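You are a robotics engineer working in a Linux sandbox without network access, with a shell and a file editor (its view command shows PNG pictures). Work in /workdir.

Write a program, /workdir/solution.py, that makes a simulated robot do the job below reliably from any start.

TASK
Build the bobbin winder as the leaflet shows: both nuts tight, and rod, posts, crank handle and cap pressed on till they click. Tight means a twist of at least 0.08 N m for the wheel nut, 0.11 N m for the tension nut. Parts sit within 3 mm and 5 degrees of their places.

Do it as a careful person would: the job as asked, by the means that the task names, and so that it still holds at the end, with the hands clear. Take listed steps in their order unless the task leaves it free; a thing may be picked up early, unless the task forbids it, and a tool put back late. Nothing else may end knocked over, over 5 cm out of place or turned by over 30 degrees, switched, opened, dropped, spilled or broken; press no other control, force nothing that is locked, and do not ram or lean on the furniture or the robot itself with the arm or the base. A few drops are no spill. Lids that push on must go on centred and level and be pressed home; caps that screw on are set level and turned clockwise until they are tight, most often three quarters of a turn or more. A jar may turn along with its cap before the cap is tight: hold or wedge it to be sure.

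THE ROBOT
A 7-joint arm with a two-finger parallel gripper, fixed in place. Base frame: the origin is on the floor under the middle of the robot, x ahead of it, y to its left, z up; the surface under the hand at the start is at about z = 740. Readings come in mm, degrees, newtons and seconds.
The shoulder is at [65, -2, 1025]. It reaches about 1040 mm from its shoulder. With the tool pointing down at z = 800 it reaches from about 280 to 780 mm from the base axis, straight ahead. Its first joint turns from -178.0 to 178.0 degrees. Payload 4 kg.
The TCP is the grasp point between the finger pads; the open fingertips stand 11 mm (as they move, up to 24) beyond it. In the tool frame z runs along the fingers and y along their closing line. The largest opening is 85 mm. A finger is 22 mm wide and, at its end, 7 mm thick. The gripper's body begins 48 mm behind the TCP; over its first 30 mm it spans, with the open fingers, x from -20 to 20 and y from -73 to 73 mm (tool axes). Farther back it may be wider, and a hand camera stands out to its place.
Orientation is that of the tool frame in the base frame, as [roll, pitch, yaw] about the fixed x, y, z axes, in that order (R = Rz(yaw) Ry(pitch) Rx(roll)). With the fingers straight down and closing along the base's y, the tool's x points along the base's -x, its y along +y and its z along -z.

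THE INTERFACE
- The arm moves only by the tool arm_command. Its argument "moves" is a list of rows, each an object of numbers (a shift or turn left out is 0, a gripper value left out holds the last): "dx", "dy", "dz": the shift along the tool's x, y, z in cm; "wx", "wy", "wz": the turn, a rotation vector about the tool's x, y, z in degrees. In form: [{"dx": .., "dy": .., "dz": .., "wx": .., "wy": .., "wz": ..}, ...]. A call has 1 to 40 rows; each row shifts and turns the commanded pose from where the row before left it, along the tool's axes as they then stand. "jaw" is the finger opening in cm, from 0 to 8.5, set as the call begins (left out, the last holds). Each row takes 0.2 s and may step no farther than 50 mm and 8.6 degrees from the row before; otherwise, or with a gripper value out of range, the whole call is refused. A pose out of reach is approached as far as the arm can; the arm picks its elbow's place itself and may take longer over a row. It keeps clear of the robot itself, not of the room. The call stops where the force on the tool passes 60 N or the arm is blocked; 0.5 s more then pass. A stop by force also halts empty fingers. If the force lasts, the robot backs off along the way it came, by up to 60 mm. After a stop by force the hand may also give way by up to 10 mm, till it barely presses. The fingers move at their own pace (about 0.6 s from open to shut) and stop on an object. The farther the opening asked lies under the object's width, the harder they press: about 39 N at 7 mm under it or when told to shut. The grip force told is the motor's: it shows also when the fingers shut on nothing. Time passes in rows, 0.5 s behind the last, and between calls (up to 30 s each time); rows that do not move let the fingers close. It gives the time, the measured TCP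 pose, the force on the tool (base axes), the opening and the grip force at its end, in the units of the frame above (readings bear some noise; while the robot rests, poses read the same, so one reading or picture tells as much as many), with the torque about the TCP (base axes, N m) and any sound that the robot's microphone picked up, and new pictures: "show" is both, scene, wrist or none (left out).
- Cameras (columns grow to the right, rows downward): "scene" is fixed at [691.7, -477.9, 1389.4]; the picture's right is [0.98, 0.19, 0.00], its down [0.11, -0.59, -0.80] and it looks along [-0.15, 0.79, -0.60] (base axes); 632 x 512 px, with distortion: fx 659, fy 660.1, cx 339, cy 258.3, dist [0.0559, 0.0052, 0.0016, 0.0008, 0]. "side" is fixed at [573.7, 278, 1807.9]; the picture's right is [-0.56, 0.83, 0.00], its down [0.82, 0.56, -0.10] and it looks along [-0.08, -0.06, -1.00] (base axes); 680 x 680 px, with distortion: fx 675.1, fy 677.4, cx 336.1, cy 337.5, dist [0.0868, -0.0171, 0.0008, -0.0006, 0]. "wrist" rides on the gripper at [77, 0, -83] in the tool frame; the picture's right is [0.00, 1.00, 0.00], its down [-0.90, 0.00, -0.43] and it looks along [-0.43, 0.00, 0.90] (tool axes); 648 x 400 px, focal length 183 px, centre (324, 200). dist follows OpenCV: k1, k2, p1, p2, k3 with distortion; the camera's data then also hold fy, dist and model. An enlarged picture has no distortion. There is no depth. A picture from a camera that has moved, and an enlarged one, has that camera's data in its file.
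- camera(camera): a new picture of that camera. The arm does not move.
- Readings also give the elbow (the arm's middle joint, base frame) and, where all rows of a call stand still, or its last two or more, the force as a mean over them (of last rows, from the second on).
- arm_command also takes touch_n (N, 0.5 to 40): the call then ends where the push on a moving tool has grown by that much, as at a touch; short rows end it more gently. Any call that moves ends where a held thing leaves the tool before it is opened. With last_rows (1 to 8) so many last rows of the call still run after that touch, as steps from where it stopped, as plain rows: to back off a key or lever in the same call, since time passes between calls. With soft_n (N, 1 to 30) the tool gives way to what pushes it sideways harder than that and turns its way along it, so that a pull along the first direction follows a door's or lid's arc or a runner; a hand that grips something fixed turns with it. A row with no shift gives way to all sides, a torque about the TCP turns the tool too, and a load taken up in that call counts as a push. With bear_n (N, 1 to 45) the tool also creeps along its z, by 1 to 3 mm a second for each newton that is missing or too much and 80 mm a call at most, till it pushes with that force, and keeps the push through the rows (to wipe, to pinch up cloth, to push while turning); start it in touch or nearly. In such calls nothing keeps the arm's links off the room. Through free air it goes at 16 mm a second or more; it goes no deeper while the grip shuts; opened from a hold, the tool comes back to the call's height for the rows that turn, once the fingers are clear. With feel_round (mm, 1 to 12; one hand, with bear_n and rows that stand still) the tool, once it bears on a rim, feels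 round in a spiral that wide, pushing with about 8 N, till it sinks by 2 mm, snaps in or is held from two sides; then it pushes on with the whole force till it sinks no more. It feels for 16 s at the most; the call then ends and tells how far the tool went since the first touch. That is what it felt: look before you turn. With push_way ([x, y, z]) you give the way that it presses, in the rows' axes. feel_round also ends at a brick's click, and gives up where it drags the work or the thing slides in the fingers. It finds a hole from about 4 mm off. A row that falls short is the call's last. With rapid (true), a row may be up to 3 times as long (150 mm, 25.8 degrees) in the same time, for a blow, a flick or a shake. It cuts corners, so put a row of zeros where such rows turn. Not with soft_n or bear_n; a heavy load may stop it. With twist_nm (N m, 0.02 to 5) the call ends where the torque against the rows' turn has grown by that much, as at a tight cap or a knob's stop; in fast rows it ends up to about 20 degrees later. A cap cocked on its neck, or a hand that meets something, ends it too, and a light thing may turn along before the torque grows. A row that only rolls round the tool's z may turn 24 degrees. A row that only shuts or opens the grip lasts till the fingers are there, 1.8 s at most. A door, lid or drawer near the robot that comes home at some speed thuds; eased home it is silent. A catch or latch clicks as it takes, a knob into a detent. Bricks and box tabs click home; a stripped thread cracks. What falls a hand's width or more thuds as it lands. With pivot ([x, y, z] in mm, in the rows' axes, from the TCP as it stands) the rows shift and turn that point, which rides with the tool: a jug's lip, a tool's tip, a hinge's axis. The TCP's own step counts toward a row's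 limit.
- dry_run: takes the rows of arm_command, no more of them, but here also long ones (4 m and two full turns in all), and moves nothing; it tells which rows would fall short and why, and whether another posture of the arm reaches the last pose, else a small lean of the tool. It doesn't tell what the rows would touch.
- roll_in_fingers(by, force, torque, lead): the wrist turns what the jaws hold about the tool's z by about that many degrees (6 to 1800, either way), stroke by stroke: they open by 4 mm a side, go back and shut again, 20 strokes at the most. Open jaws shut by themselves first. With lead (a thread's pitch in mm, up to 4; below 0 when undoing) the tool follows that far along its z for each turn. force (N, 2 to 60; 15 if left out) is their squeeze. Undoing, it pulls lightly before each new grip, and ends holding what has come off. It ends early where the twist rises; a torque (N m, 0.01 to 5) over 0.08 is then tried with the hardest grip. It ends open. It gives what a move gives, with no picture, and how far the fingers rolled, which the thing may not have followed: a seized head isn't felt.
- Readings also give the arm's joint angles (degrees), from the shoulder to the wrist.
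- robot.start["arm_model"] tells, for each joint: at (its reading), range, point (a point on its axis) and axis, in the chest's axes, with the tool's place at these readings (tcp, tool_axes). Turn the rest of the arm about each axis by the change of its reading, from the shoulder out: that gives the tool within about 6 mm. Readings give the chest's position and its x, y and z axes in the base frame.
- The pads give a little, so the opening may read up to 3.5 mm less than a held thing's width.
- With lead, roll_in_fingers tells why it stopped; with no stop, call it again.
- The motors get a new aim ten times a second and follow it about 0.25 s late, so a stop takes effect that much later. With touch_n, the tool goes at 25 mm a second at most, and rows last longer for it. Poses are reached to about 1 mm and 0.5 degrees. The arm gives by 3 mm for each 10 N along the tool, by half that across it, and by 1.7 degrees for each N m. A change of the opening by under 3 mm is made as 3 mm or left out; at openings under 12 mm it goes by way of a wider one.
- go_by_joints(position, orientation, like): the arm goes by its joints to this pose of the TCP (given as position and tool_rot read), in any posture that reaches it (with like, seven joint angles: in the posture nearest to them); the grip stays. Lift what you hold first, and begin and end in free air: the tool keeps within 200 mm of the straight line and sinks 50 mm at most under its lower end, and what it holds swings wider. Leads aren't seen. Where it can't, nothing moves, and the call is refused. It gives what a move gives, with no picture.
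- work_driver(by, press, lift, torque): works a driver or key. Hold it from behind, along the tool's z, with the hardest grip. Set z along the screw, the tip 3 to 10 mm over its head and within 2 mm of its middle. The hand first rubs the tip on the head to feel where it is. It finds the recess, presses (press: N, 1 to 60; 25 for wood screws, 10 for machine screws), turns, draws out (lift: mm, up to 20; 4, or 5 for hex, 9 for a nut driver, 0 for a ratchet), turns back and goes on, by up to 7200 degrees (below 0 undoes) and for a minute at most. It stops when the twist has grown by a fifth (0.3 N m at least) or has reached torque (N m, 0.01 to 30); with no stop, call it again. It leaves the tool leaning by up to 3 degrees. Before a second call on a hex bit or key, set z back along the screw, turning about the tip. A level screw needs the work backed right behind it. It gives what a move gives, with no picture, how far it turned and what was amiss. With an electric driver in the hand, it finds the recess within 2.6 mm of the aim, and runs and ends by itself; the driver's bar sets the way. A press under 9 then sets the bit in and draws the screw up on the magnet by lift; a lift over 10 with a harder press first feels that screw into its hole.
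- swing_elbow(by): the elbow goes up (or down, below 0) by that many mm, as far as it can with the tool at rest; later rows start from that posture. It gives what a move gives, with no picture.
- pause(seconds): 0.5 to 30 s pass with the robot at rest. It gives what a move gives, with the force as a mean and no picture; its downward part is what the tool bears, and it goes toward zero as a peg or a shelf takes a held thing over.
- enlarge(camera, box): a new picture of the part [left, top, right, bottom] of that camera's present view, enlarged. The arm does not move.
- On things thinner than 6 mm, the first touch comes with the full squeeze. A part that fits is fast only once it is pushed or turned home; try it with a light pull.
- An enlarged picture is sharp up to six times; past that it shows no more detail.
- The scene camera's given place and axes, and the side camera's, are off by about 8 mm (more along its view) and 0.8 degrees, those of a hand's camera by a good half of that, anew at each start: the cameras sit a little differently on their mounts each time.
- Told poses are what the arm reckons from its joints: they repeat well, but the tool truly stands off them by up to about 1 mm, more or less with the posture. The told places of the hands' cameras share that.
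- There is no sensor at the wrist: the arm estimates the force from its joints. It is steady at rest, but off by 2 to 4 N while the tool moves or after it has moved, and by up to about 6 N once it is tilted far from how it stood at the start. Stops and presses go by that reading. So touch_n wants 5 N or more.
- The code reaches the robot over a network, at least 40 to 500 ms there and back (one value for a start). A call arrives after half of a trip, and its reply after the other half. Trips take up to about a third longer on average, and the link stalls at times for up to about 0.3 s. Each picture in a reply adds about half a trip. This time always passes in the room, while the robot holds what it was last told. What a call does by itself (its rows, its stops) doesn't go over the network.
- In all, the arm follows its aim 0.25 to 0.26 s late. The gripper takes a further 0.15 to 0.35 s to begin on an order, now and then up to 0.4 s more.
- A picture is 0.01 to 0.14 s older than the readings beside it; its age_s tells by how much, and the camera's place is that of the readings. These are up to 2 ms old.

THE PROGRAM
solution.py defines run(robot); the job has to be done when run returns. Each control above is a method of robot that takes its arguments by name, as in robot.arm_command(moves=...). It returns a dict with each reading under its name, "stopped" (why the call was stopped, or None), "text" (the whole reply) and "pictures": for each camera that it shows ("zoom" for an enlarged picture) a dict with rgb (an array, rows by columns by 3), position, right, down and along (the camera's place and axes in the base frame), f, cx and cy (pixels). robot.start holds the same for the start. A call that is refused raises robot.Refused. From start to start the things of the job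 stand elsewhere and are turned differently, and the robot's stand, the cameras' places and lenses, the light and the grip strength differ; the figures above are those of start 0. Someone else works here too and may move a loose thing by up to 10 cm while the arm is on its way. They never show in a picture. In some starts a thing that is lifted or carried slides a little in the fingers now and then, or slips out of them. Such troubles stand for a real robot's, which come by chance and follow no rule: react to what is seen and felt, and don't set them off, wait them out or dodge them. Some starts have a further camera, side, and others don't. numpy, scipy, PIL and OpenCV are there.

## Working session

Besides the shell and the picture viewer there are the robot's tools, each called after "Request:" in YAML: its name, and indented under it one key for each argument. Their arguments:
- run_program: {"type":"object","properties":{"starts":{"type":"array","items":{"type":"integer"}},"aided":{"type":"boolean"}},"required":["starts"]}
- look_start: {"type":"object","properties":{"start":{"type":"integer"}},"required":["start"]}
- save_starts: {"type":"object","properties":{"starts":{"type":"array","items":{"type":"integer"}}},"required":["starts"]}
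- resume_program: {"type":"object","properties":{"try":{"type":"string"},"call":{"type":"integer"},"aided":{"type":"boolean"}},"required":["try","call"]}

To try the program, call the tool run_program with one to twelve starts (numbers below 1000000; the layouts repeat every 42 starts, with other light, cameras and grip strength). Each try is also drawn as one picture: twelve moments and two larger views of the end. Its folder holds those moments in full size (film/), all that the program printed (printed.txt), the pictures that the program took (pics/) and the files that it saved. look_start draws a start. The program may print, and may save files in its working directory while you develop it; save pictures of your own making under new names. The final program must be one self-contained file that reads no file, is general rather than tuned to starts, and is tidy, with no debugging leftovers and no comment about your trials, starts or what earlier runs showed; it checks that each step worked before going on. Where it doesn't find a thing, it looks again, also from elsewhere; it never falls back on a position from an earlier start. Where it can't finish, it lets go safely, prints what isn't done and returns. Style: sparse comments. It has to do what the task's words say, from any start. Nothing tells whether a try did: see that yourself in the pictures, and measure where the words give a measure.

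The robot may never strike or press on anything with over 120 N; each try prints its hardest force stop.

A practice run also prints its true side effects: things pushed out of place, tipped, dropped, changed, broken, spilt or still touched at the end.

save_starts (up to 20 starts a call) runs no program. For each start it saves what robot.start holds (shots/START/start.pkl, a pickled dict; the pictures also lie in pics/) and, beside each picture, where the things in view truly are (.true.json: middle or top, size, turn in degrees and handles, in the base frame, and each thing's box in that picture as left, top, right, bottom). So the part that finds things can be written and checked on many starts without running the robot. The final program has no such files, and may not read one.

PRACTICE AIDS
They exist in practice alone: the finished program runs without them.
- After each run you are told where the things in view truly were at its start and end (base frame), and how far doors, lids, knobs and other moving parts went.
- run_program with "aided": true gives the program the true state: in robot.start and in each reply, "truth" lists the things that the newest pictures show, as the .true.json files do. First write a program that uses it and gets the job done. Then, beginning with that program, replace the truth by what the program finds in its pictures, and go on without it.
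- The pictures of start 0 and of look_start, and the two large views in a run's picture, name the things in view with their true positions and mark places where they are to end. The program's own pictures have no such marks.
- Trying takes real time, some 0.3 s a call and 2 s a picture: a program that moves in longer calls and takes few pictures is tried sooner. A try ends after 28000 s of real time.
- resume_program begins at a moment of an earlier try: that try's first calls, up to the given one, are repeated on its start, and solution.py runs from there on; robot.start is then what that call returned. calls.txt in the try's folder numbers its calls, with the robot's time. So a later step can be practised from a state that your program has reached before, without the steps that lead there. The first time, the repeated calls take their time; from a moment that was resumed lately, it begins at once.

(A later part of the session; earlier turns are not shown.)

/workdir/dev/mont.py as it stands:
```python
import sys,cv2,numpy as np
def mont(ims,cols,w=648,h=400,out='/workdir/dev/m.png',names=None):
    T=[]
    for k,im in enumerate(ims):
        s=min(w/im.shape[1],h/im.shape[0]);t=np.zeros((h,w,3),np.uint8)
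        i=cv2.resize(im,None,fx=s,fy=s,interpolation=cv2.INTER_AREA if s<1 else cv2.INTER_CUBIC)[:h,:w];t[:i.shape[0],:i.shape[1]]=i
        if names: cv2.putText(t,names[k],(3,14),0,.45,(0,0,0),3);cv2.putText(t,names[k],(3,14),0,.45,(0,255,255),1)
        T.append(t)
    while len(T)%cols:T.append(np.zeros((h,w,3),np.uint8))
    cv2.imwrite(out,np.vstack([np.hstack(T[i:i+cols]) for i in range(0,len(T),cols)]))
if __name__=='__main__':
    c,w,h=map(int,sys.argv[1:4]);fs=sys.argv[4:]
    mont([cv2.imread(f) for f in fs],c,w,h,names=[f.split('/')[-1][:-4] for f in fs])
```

Request:
run_program:
  starts: [1,2,3,4,5,9,11,12,16,18]
  aided: true

```text
start 1: the program ran to its end; ended at 35 s after 6 calls; force stops 0; side effects: none; picture: runs/008_start1/film.png
truly, at the start (base frame, mm): winder base middle [251.0, -392.0, 775.0], turned -135.0 degrees; brass collar middle [186.0, -320.0, 745.0], turned -150.0 degrees; brass collar middle [141.0, -237.0, 745.0], turned 177.0 degrees; drive wheel middle [24.0, -547.0, 753.0], turned 173.0 degrees; tyred spindle middle [549.0, -346.0, 764.0], turned -12.0 degrees; tension disc middle [371.0, -109.0, 766.0], turned -135.0 degrees; tension disc middle [330.0, -150.0, 766.0], turned -135.0 degrees; tension spring middle [216.0, -215.0, 748.0], turned 164.0 degrees; spool seat middle [281.0, -556.0, 744.0], turned -74.0 degrees; large spool middle [154.0, -657.0, 769.0], turned -26.0 degrees; metal bobbin middle [380.0, -23.0, 745.0], turned -10.0 degrees; metal bobbin middle [194.0, -246.0, 745.0], turned -18.0 degrees; metal bobbin middle [659.0, -263.0, 745.0], turned 178.0 degrees; wheel nut middle [610.0, -320.0, 746.0], turned -83.0 degrees; crank handle middle [218.0, -783.0, 748.0], turned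 -137.0 degrees; tension nut middle [419.0, -416.0, 746.0], turned 109.0 degrees
truly, at the end (base frame, mm): winder base middle [251.0, -392.0, 775.0], turned -135.0 degrees; brass collar middle [186.0, -320.0, 745.0], turned -150.0 degrees; brass collar middle [141.0, -237.0, 745.0], turned 177.0 degrees; drive wheel middle [24.0, -547.0, 753.0], turned 173.0 degrees; tyred spindle middle [549.0, -346.0, 764.0], turned -12.0 degrees; tension disc middle [371.0, -109.0, 766.0], turned -135.0 degrees; tension disc middle [330.0, -150.0, 766.0], turned -135.0 degrees; tension spring middle [216.0, -215.0, 748.0], turned 164.0 degrees; spool seat middle [281.0, -556.0, 744.0], turned -74.0 degrees; large spool middle [154.0, -657.0, 769.0], turned -26.0 degrees; metal bobbin middle [380.0, -23.0, 745.0], turned -10.0 degrees; metal bobbin middle [194.0, -246.0, 745.0], turned -18.0 degrees; metal bobbin middle [659.0, -263.0, 745.0], turned 178.0 degrees; wheel nut middle [610.0, -320.0, 746.0], turned -83.0 degrees; crank handle middle [218.0, -783.0, 748.0], turned -137.0 degrees; tension nut middle [419.0, -416.0, 746.0], turned 109.0 degrees
[np.float64(-59.636857520731844), np.float64(6.693394400238433), 0, np.float64(77.84680417239339), np.float64(-1.568813371602745), np.float64(83.56241284943843), np.float64(157.53207993932287)] True 15.3
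[np.float64(-41.93483698764274), np.float64(4.90525311663376), 0, np.float64(79.87789526608037), np.float64(-1.2157096979831878), np.float64(83.2783568282091), np.float64(-144.16734849020068)] True 16.6
null 1.7999999999999972

start 2: the program ran to its end; ended at 21 s after 6 calls; force stops 0; side effects: none; picture: runs/008_start2/film.png
truly, at the start (base frame, mm): winder base middle [591.0, 266.0, 775.0], turned 158.0 degrees; brass collar middle [305.0, 316.0, 745.0], turned 38.0 degrees; brass collar middle [280.0, 482.0, 745.0], turned 31.0 degrees; drive wheel middle [932.0, 125.0, 753.0], turned -91.0 degrees; tyred spindle middle [395.0, 215.0, 764.0], turned 25.0 degrees; tension disc middle [321.0, 371.0, 766.0], turned -45.0 degrees; tension disc middle [362.0, 330.0, 766.0], turned -45.0 degrees; tension spring middle [195.0, 387.0, 748.0], turned 96.0 degrees; spool seat middle [749.0, 102.0, 744.0], turned 12.0 degrees; large spool middle [857.0, 207.0, 769.0], turned 47.0 degrees; metal bobbin middle [497.0, 94.0, 745.0], turned -14.0 degrees; metal bobbin middle [568.0, 558.0, 745.0], turned -114.0 degrees; metal bobbin middle [491.0, 593.0, 745.0], turned -153.0 degrees; wheel nut middle [436.0, 387.0, 762.0], turned -92.0 degrees; crank handle middle [797.0, 44.0, 748.0], turned 85.0 degrees; tension nut middle [252.0, 379.0, 746.0], turned -119.0 degrees
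truly, at the end (base frame, mm): winder base middle [591.0, 266.0, 775.0], turned 158.0 degrees; brass collar middle [305.0, 316.0, 745.0], turned 38.0 degrees; brass collar middle [280.0, 482.0, 745.0], turned 31.0 degrees; drive wheel middle [932.0, 125.0, 753.0], turned -91.0 degrees; tyred spindle middle [395.0, 215.0, 764.0], turned 25.0 degrees; tension disc middle [321.0, 371.0, 766.0], turned -45.0 degrees; tension disc middle [362.0, 330.0, 766.0], turned -45.0 degrees; tension spring middle [195.0, 387.0, 748.0], turned 96.0 degrees; spool seat middle [749.0, 102.0, 744.0], turned 12.0 degrees; large spool middle [857.0, 207.0, 769.0], turned 47.0 degrees; metal bobbin middle [497.0, 94.0, 745.0], turned -14.0 degrees; metal bobbin middle [568.0, 558.0, 745.0], turned -114.0 degrees; metal bobbin middle [491.0, 593.0, 745.0], turned -153.0 degrees; wheel nut middle [436.0, 387.0, 762.0], turned -92.0 degrees; crank handle middle [797.0, 44.0, 748.0], turned 85.0 degrees; tension nut middle [252.0, 379.0, 746.0], turned -119.0 degrees
[np.float64(21.916903402699027), np.float64(3.582026120515831), 0, np.float64(81.33274542624396), np.float64(0.6792292688475298), np.float64(83.10439184362512), np.float64(146.74427083053334)] True 2.5
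[np.float64(40.30097283942722), np.float64(4.768102914066522), 0, np.float64(80.03059200551402), np.float64(1.176671824236008), np.float64(83.25891371464694), np.float64(-155.64490659837313)] True 16.2
null 1.0

start 3: the program ran to its end; ended at 21 s after 6 calls; force stops 0; side effects: none; picture: runs/008_start3/film.png
truly, at the start (base frame, mm): winder base middle [542.0, -177.0, 775.0], turned 96.0 degrees; brass collar middle [450.0, 35.0, 745.0], turned -57.0 degrees; brass collar middle [347.0, -31.0, 745.0], turned 51.0 degrees; drive wheel middle [349.0, -306.0, 753.0], turned -120.0 degrees; tyred spindle middle [438.0, 167.0, 780.0], turned -152.0 degrees; tension disc middle [345.0, 213.0, 766.0], turned -91.0 degrees; tension disc middle [344.0, 155.0, 766.0], turned -91.0 degrees; tension spring middle [597.0, 205.0, 764.0], turned -179.0 degrees; spool seat middle [483.0, -440.0, 744.0], turned 59.0 degrees; large spool middle [360.0, -185.0, 769.0], turned 161.0 degrees; metal bobbin middle [304.0, 60.0, 745.0], turned 100.0 degrees; metal bobbin middle [604.0, 75.0, 745.0], turned -80.0 degrees; metal bobbin middle [413.0, 255.0, 761.0], turned 65.0 degrees; wheel nut middle [663.0, 213.0, 746.0], turned -46.0 degrees; crank handle middle [406.0, -475.0, 748.0], turned -150.0 degrees; tension nut middle [518.0, 105.0, 750.0], turned 1.0 degrees
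truly, at the end (base frame, mm): winder base middle [542.0, -177.0, 775.0], turned 96.0 degrees; brass collar middle [450.0, 35.0, 745.0], turned -57.0 degrees; brass collar middle [347.0, -31.0, 745.0], turned 51.0 degrees; drive wheel middle [349.0, -306.0, 753.0], turned -120.0 degrees; tyred spindle middle [438.0, 167.0, 780.0], turned -152.0 degrees; tension disc middle [345.0, 213.0, 766.0], turned -91.0 degrees; tension disc middle [344.0, 155.0, 766.0], turned -91.0 degrees; tension spring middle [597.0, 205.0, 764.0], turned -179.0 degrees; spool seat middle [483.0, -440.0, 744.0], turned 59.0 degrees; large spool middle [360.0, -185.0, 769.0], turned 161.0 degrees; metal bobbin middle [304.0, 60.0, 745.0], turned 100.0 degrees; metal bobbin middle [604.0, 75.0, 745.0], turned -80.0 degrees; metal bobbin middle [413.0, 255.0, 761.0], turned 65.0 degrees; wheel nut middle [663.0, 213.0, 746.0], turned -46.0 degrees; crank handle middle [406.0, -475.0, 748.0], turned -150.0 degrees; tension nut middle [518.0, 105.0, 750.0], turned 1.0 degrees
[np.float64(-12.661601102175991), np.float64(3.2444722259870997), 0, np.float64(81.69731189563338), np.float64(-0.39889476260325374), np.float64(83.06482155522966), np.float64(151.91144528611545)] True 3.0000000000000004
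[np.float64(6.178456178632683), np.float64(3.1150150264667307), 0, np.float64(81.83642060713919), np.float64(0.19586602799973574), np.float64(83.05015666218749), np.float64(-150.93844892623028)] True 15.999999999999998
null 0.8000000000000007

start 4: the program ran to its end; ended at 22 s after 6 calls; force stops 0; side effects: none; picture: runs/008_start4/film.png
truly, at the start (base frame, mm): winder base middle [553.0, 254.0, 775.0], turned -47.0 degrees; brass collar middle [379.0, 662.0, 745.0], turned 27.0 degrees; brass collar middle [233.0, 288.0, 745.0], turned 72.0 degrees; drive wheel middle [666.0, -5.0, 753.0], turned -109.0 degrees; tyred spindle middle [366.0, 215.0, 764.0], turned 116.0 degrees; tension disc middle [250.0, 371.0, 766.0], turned -45.0 degrees; tension disc middle [291.0, 330.0, 766.0], turned -45.0 degrees; tension spring middle [346.0, 262.0, 748.0], turned 98.0 degrees; spool seat middle [533.0, 99.0, 744.0], turned 48.0 degrees; large spool middle [910.0, 123.0, 769.0], turned 42.0 degrees; metal bobbin middle [344.0, 531.0, 761.0], turned -2.0 degrees; metal bobbin middle [163.0, 393.0, 745.0], turned -25.0 degrees; metal bobbin middle [529.0, 474.0, 745.0], turned 158.0 degrees; wheel nut middle [362.0, 331.0, 752.0], turned -162.0 degrees; crank handle middle [448.0, 204.0, 748.0], turned 44.0 degrees; tension nut middle [284.0, 560.0, 746.0], turned -113.0 degrees
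truly, at the end (base frame, mm): winder base middle [553.0, 254.0, 775.0], turned -47.0 degrees; brass collar middle [379.0, 662.0, 745.0], turned 27.0 degrees; brass collar middle [233.0, 288.0, 745.0], turned 72.0 degrees; drive wheel middle [666.0, -5.0, 753.0], turned -109.0 degrees; tyred spindle middle [366.0, 215.0, 764.0], turned 116.0 degrees; tension disc middle [250.0, 371.0, 766.0], turned -45.0 degrees; tension disc middle [291.0, 330.0, 766.0], turned -45.0 degrees; tension spring middle [346.0, 262.0, 748.0], turned 98.0 degrees; spool seat middle [533.0, 99.0, 744.0], turned 48.0 degrees; large spool middle [910.0, 123.0, 769.0], turned 42.0 degrees; metal bobbin middle [344.0, 531.0, 761.0], turned -2.0 degrees; metal bobbin middle [163.0, 393.0, 745.0], turned -25.0 degrees; metal bobbin middle [529.0, 474.0, 745.0], turned 158.0 degrees; wheel nut middle [362.0, 331.0, 752.0], turned -162.0 degrees; crank handle middle [448.0, 204.0, 748.0], turned 44.0 degrees; tension nut middle [284.0, 560.0, 746.0], turned -113.0 degrees
[np.float64(21.41975386635337), np.float64(3.5593776171785505), 0, np.float64(81.35728990539852), np.float64(0.6645587219920878), np.float64(83.10167633497964), np.float64(146.81465148158455)] True 2.9999999999999996
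[np.float64(39.817627619155076), np.float64(4.728487185997421), 0, np.float64(80.07461640024584), np.float64(1.1649374614712933), np.float64(83.25335889652322), np.float64(-155.58847971622902)] True 16.700000000000003
null 1.5

start 5: the program ran to its end; ended at 22 s after 6 calls; force stops 0; side effects: none; picture: runs/008_start5/film.png
truly, at the start (base frame, mm): winder base middle [500.0, 171.0, 775.0], turned 128.0 degrees; brass collar middle [409.0, 79.0, 745.0], turned -27.0 degrees; brass collar middle [295.0, 243.0, 745.0], turned 31.0 degrees; drive wheel middle [691.0, 0.0, 753.0], turned -63.0 degrees; tyred spindle middle [235.0, 409.0, 780.0], turned -54.0 degrees; tension disc middle [215.0, 335.0, 766.0], turned -45.0 degrees; tension disc middle [256.0, 294.0, 766.0], turned -45.0 degrees; tension spring middle [295.0, 416.0, 764.0], turned 77.0 degrees; spool seat middle [641.0, -129.0, 744.0], turned -7.0 degrees; large spool middle [805.0, 139.0, 769.0], turned -162.0 degrees; metal bobbin middle [631.0, 277.0, 745.0], turned -139.0 degrees; metal bobbin middle [205.0, 260.0, 745.0], turned 130.0 degrees; metal bobbin middle [260.0, 552.0, 745.0], turned -113.0 degrees; wheel nut middle [242.0, 516.0, 752.0], turned -140.0 degrees; crank handle middle [728.0, -108.0, 748.0], turned 10.0 degrees; tension nut middle [360.0, 134.0, 746.0], turned 46.0 degrees
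truly, at the end (base frame, mm): winder base middle [500.0, 171.0, 775.0], turned 128.0 degrees; brass collar middle [409.0, 79.0, 745.0], turned -27.0 degrees; brass collar middle [295.0, 243.0, 745.0], turned 31.0 degrees; drive wheel middle [691.0, 0.0, 753.0], turned -63.0 degrees; tyred spindle middle [235.0, 409.0, 780.0], turned -54.0 degrees; tension disc middle [215.0, 335.0, 766.0], turned -45.0 degrees; tension disc middle [256.0, 294.0, 766.0], turned -45.0 degrees; tension spring middle [295.0, 416.0, 764.0], turned 77.0 degrees; spool seat middle [641.0, -129.0, 744.0], turned -7.0 degrees; large spool middle [805.0, 139.0, 769.0], turned -162.0 degrees; metal bobbin middle [631.0, 277.0, 745.0], turned -139.0 degrees; metal bobbin middle [205.0, 260.0, 745.0], turned 130.0 degrees; metal bobbin middle [260.0, 552.0, 745.0], turned -113.0 degrees; wheel nut middle [242.0, 516.0, 752.0], turned -140.0 degrees; crank handle middle [728.0, -108.0, 748.0], turned 10.0 degrees; tension nut middle [360.0, 134.0, 746.0], turned 46.0 degrees
[np.float64(29.70168974192929), np.float64(4.002407335822384), 0, np.float64(80.87499168282154), np.float64(0.9015573416794516), np.float64(83.15638455259672), np.float64(145.6771461631018)] True 3.3999999999999995
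[np.float64(47.84767668427368), np.float64(5.442468599879132), 0, np.float64(79.27554614196475), np.float64(1.3484544984943645), np.float64(83.35770345635287), np.float64(-156.47132151025303)] True 16.4
null 1.1000000000000014

start 9: the program ran to its end; ended at 23 s after 6 calls; force stops 0; side effects: none; picture: runs/008_start9/film.png
truly, at the start (base frame, mm): winder base middle [420.0, -145.0, 775.0], turned -168.0 degrees; brass collar middle [424.0, -8.0, 745.0], turned -112.0 degrees; brass collar middle [610.0, -7.0, 745.0], turned 84.0 degrees; drive wheel middle [421.0, -372.0, 753.0], turned 148.0 degrees; tyred spindle middle [622.0, -69.0, 764.0], turned 8.0 degrees; tension disc middle [321.0, 211.0, 766.0], turned -93.0 degrees; tension disc middle [318.0, 153.0, 766.0], turned -93.0 degrees; tension spring middle [636.0, 158.0, 748.0], turned -87.0 degrees; spool seat middle [421.0, -487.0, 744.0], turned 96.0 degrees; large spool middle [541.0, -351.0, 769.0], turned 96.0 degrees; metal bobbin middle [323.0, 4.0, 745.0], turned 116.0 degrees; metal bobbin middle [333.0, 111.0, 745.0], turned 159.0 degrees; metal bobbin middle [554.0, 33.0, 745.0], turned -163.0 degrees; wheel nut middle [273.0, -3.0, 746.0], turned -101.0 degrees; crank handle middle [598.0, -314.0, 748.0], turned -20.0 degrees; tension nut middle [401.0, 79.0, 746.0], turned -90.0 degrees
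truly, at the end (base frame, mm): winder base middle [420.0, -145.0, 775.0], turned -168.0 degrees; brass collar middle [424.0, -8.0, 745.0], turned -112.0 degrees; brass collar middle [610.0, -7.0, 745.0], turned 84.0 degrees; drive wheel middle [421.0, -372.0, 753.0], turned 148.0 degrees; tyred spindle middle [622.0, -69.0, 764.0], turned 8.0 degrees; tension disc middle [321.0, 211.0, 766.0], turned -93.0 degrees; tension disc middle [318.0, 153.0, 766.0], turned -93.0 degrees; tension spring middle [636.0, 158.0, 748.0], turned -87.0 degrees; spool seat middle [421.0, -487.0, 744.0], turned 96.0 degrees; large spool middle [541.0, -351.0, 769.0], turned 96.0 degrees; metal bobbin middle [323.0, 4.0, 745.0], turned 116.0 degrees; metal bobbin middle [333.0, 111.0, 745.0], turned 159.0 degrees; metal bobbin middle [554.0, 33.0, 745.0], turned -163.0 degrees; wheel nut middle [273.0, -3.0, 746.0], turned -101.0 degrees; crank handle middle [598.0, -314.0, 748.0], turned -20.0 degrees; tension nut middle [401.0, 79.0, 746.0], turned -90.0 degrees
[np.float64(-21.241174474946728), np.float64(3.5513663411148864), 0, np.float64(81.36596895312387), np.float64(-0.6592766388501032), np.float64(83.10071788858416), np.float64(153.16000914846904)] True 3.3
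[np.float64(-2.465442223750503), np.float64(3.0809413952030966), 0, np.float64(81.87296927236711), np.float64(-0.07828611934156034), np.float64(83.04634369293443), np.float64(-149.6249213517093)] True 16.5
null 1.3999999999999986

start 11: the program ran to its end; ended at 22 s after 6 calls; force stops 0; side effects: none; picture: runs/008_start11/film.png
truly, at the start (base frame, mm): winder base middle [482.0, 227.0, 775.0], turned 75.0 degrees; brass collar middle [126.0, 351.0, 745.0], turned 56.0 degrees; brass collar middle [129.0, 454.0, 745.0], turned -12.0 degrees; drive wheel middle [614.0, 35.0, 753.0], turned -159.0 degrees; tyred spindle middle [270.0, 360.0, 780.0], turned -48.0 degrees; tension disc middle [187.0, 373.0, 766.0], turned -49.0 degrees; tension disc middle [226.0, 329.0, 766.0], turned -49.0 degrees; tension spring middle [231.0, 227.0, 748.0], turned -90.0 degrees; spool seat middle [769.0, 73.0, 744.0], turned -67.0 degrees; large spool middle [756.0, 221.0, 769.0], turned -57.0 degrees; metal bobbin middle [448.0, 462.0, 745.0], turned 160.0 degrees; metal bobbin middle [150.0, 305.0, 745.0], turned -34.0 degrees; metal bobbin middle [366.0, 347.0, 745.0], turned 75.0 degrees; wheel nut middle [100.0, 400.0, 746.0], turned -97.0 degrees; crank handle middle [675.0, -84.0, 748.0], turned 172.0 degrees; tension nut middle [370.0, 446.0, 762.0], turned -154.0 degrees
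truly, at the end (base frame, mm): winder base middle [482.0, 227.0, 775.0], turned 75.0 degrees; brass collar middle [126.0, 351.0, 745.0], turned 56.0 degrees; brass collar middle [129.0, 454.0, 745.0], turned -12.0 degrees; drive wheel middle [614.0, 35.0, 753.0], turned -159.0 degrees; tyred spindle middle [270.0, 360.0, 780.0], turned -48.0 degrees; tension disc middle [187.0, 373.0, 766.0], turned -49.0 degrees; tension disc middle [226.0, 329.0, 766.0], turned -49.0 degrees; tension spring middle [231.0, 227.0, 748.0], turned -90.0 degrees; spool seat middle [769.0, 73.0, 744.0], turned -67.0 degrees; large spool middle [756.0, 221.0, 769.0], turned -57.0 degrees; metal bobbin middle [448.0, 462.0, 745.0], turned 160.0 degrees; metal bobbin middle [150.0, 305.0, 745.0], turned -34.0 degrees; metal bobbin middle [366.0, 347.0, 745.0], turned 75.0 degrees; wheel nut middle [100.0, 400.0, 746.0], turned -97.0 degrees; crank handle middle [675.0, -84.0, 748.0], turned 172.0 degrees; tension nut middle [370.0, 446.0, 762.0], turned -154.0 degrees
[np.float64(32.45390287344964), np.float64(4.180169308851663), 0, np.float64(80.68018136431981), np.float64(0.9763675667718175), np.float64(83.17928239041889), np.float64(145.31782962800577)] True 3.0000000000000004
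[np.float64(50.506693831356934), np.float64(5.704324639629947), 0, np.float64(78.97949484694786), np.float64(1.4035270032070337), np.float64(83.39823314427997), np.float64(-156.73639169942868)] True 16.6
null 1.3999999999999986

start 12: the program ran to its end; ended at 36 s after 6 calls; force stops 0; side effects: none; picture: runs/008_start12/film.png
truly, at the start (base frame, mm): winder base middle [413.0, -207.0, 775.0], turned -89.0 degrees; brass collar middle [304.0, -260.0, 745.0], turned 66.0 degrees; brass collar middle [548.0, -34.0, 745.0], turned 63.0 degrees; drive wheel middle [363.0, -445.0, 753.0], turned -30.0 degrees; tyred spindle middle [299.0, -54.0, 764.0], turned -1.0 degrees; tension disc middle [289.0, 85.0, 766.0], turned -90.0 degrees; tension disc middle [289.0, 27.0, 766.0], turned -90.0 degrees; tension spring middle [355.0, 74.0, 764.0], turned -16.0 degrees; spool seat middle [541.0, -218.0, 744.0], turned 150.0 degrees; large spool middle [359.0, -563.0, 769.0], turned 8.0 degrees; metal bobbin middle [558.0, 191.0, 745.0], turned -75.0 degrees; metal bobbin middle [278.0, -97.0, 745.0], turned -28.0 degrees; metal bobbin middle [573.0, 143.0, 745.0], turned 49.0 degrees; wheel nut middle [294.0, 201.0, 746.0], turned -147.0 degrees; crank handle middle [535.0, -562.0, 748.0], turned -34.0 degrees; tension nut middle [431.0, 43.0, 762.0], turned 142.0 degrees
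truly, at the end (base frame, mm): winder base middle [413.0, -207.0, 775.0], turned -89.0 degrees; brass collar middle [304.0, -260.0, 745.0], turned 66.0 degrees; brass collar middle [548.0, -34.0, 745.0], turned 63.0 degrees; drive wheel middle [363.0, -445.0, 753.0], turned -30.0 degrees; tyred spindle middle [299.0, -54.0, 764.0], turned -1.0 degrees; tension disc middle [289.0, 85.0, 766.0], turned -90.0 degrees; tension disc middle [289.0, 27.0, 766.0], turned -90.0 degrees; tension spring middle [355.0, 74.0, 764.0], turned -16.0 degrees; spool seat middle [541.0, -218.0, 744.0], turned 150.0 degrees; large spool middle [359.0, -563.0, 769.0], turned 8.0 degrees; metal bobbin middle [558.0, 191.0, 745.0], turned -75.0 degrees; metal bobbin middle [278.0, -97.0, 745.0], turned -28.0 degrees; metal bobbin middle [573.0, 143.0, 745.0], turned 49.0 degrees; wheel nut middle [294.0, 201.0, 746.0], turned -147.0 degrees; crank handle middle [535.0, -562.0, 748.0], turned -34.0 degrees; tension nut middle [431.0, 43.0, 762.0], turned 142.0 degrees
[np.float64(-22.25113084839563), np.float64(3.597538160927298), 0, np.float64(81.31592789212532), np.float64(-0.6890632893751142), np.float64(83.10625674155418), np.float64(153.30290922893843)] True 15.9
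[np.float64(-3.487740182323281), np.float64(3.087404337421294), 0, np.float64(81.86603896687014), np.float64(-0.11071317760241589), np.float64(83.04706542131782), np.float64(-149.46955599373663)] True 16.799999999999997
null 1.7000000000000028

start 16: the program ran to its end; ended at 24 s after 6 calls; force stops 0; side effects: none; picture: runs/008_start16/film.png
truly, at the start (base frame, mm): winder base middle [557.0, 235.0, 775.0], turned 153.0 degrees; brass collar middle [327.0, 592.0, 745.0], turned -38.0 degrees; brass collar middle [414.0, 141.0, 745.0], turned 176.0 degrees; drive wheel middle [524.0, 12.0, 753.0], turned 137.0 degrees; tyred spindle middle [304.0, 204.0, 764.0], turned -28.0 degrees; tension disc middle [215.0, 335.0, 766.0], turned -45.0 degrees; tension disc middle [256.0, 294.0, 766.0], turned -45.0 degrees; tension spring middle [295.0, 270.0, 746.0], turned -104.0 degrees; spool seat middle [801.0, 66.0, 744.0], turned 79.0 degrees; large spool middle [680.0, 60.0, 769.0], turned 38.0 degrees; metal bobbin middle [484.0, 456.0, 745.0], turned 101.0 degrees; metal bobbin middle [387.0, 602.0, 745.0], turned 131.0 degrees; metal bobbin middle [455.0, 517.0, 745.0], turned 20.0 degrees; wheel nut middle [105.0, 347.0, 746.0], turned -17.0 degrees; crank handle middle [633.0, -89.0, 748.0], turned -98.0 degrees; tension nut middle [153.0, 432.0, 746.0], turned -10.0 degrees
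truly, at the end (base frame, mm): winder base middle [557.0, 235.0, 775.0], turned 153.0 degrees; brass collar middle [327.0, 592.0, 745.0], turned -38.0 degrees; brass collar middle [414.0, 141.0, 745.0], turned 176.0 degrees; drive wheel middle [524.0, 12.0, 753.0], turned 137.0 degrees; tyred spindle middle [304.0, 204.0, 764.0], turned -28.0 degrees; tension disc middle [215.0, 335.0, 766.0], turned -45.0 degrees; tension disc middle [256.0, 294.0, 766.0], turned -45.0 degrees; tension spring middle [295.0, 270.0, 746.0], turned -104.0 degrees; spool seat middle [801.0, 66.0, 744.0], turned 79.0 degrees; large spool middle [680.0, 60.0, 769.0], turned 38.0 degrees; metal bobbin middle [484.0, 456.0, 745.0], turned 101.0 degrees; metal bobbin middle [387.0, 602.0, 745.0], turned 131.0 degrees; metal bobbin middle [455.0, 517.0, 745.0], turned 20.0 degrees; wheel nut middle [105.0, 347.0, 746.0], turned -17.0 degrees; crank handle middle [633.0, -89.0, 748.0], turned -98.0 degrees; tension nut middle [153.0, 432.0, 746.0], turned -10.0 degrees
[np.float64(21.725765129959104), np.float64(3.5732583086556327), 0, np.float64(81.3422486440262), np.float64(0.6735949248191048), np.float64(83.10333956587483), np.float64(146.77130156276104)] True 6.1000000000000005
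[np.float64(40.1151629546597), np.float64(4.752821698051641), 0, np.float64(80.04757815468753), np.float64(1.1721707583789351), np.float64(83.25676776876405), np.float64(-155.6232619829619)] True 16.200000000000003
null 1.0

start 18: the program ran to its end; ended at 35 s after 6 calls; force stops 0; side effects: none; picture: runs/008_start18/film.png
truly, at the start (base frame, mm): winder base middle [368.0, -33.0, 775.0], turned 2.0 degrees; brass collar middle [423.0, 79.0, 745.0], turned -102.0 degrees; brass collar middle [438.0, 128.0, 761.0], turned 177.0 degrees; drive wheel middle [310.0, -247.0, 753.0], turned 84.0 degrees; tyred spindle middle [514.0, -139.0, 764.0], turned -125.0 degrees; tension disc middle [289.0, 185.0, 766.0], turned -90.0 degrees; tension disc middle [289.0, 127.0, 766.0], turned -90.0 degrees; tension spring middle [473.0, 296.0, 748.0], turned 53.0 degrees; spool seat middle [294.0, -348.0, 744.0], turned 91.0 degrees; large spool middle [430.0, -418.0, 769.0], turned -164.0 degrees; metal bobbin middle [235.0, 86.0, 745.0], turned 33.0 degrees; metal bobbin middle [221.0, 175.0, 745.0], turned -20.0 degrees; metal bobbin middle [564.0, -28.0, 745.0], turned -33.0 degrees; wheel nut middle [487.0, 77.0, 746.0], turned 0.0 degrees; crank handle middle [520.0, -333.0, 748.0], turned -32.0 degrees; tension nut middle [305.0, 290.0, 746.0], turned -37.0 degrees
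truly, at the end (base frame, mm): winder base middle [368.0, -33.0, 775.0], turned 2.0 degrees; brass collar middle [423.0, 79.0, 745.0], turned -102.0 degrees; brass collar middle [438.0, 128.0, 761.0], turned 177.0 degrees; drive wheel middle [310.0, -247.0, 753.0], turned 84.0 degrees; tyred spindle middle [514.0, -139.0, 764.0], turned -125.0 degrees; tension disc middle [289.0, 185.0, 766.0], turned -90.0 degrees; tension disc middle [289.0, 127.0, 766.0], turned -90.0 degrees; tension spring middle [473.0, 296.0, 748.0], turned 53.0 degrees; spool seat middle [294.0, -348.0, 744.0], turned 91.0 degrees; large spool middle [430.0, -418.0, 769.0], turned -164.0 degrees; metal bobbin middle [235.0, 86.0, 745.0], turned 33.0 degrees; metal bobbin middle [221.0, 175.0, 745.0], turned -20.0 degrees; metal bobbin middle [564.0, -28.0, 745.0], turned -33.0 degrees; wheel nut middle [487.0, 77.0, 746.0], turned 0.0 degrees; crank handle middle [520.0, -333.0, 748.0], turned -32.0 degrees; tension nut middle [305.0, 290.0, 746.0], turned -37.0 degrees
[np.float64(-31.10849546511523), np.float64(4.091394814642515), 0, np.float64(80.7775623089407), np.float64(-0.9400690517183108), np.float64(83.16777913478381), np.float64(154.50781074466806)] True 16.6
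[np.float64(-12.494906967139316), np.float64(3.2400333604410525), 0, np.float64(81.70208819628724), np.float64(-0.39372761030542225), np.float64(83.0643140451236), np.float64(-148.1133225866126)] True 16.4
null 1.1000000000000014
```

```bash
cd /workdir && python3 dev/mont.py 4 486 300 $(ls runs/0{08,09,1?}_start*/pics/0*wrist.png | grep -v 000_)
```

```text
ls: cannot access 'runs/009_start*/pics/0*wrist.png': No such file or directory
ls: cannot access 'runs/01?_start*/pics/0*wrist.png': No such file or directory
```

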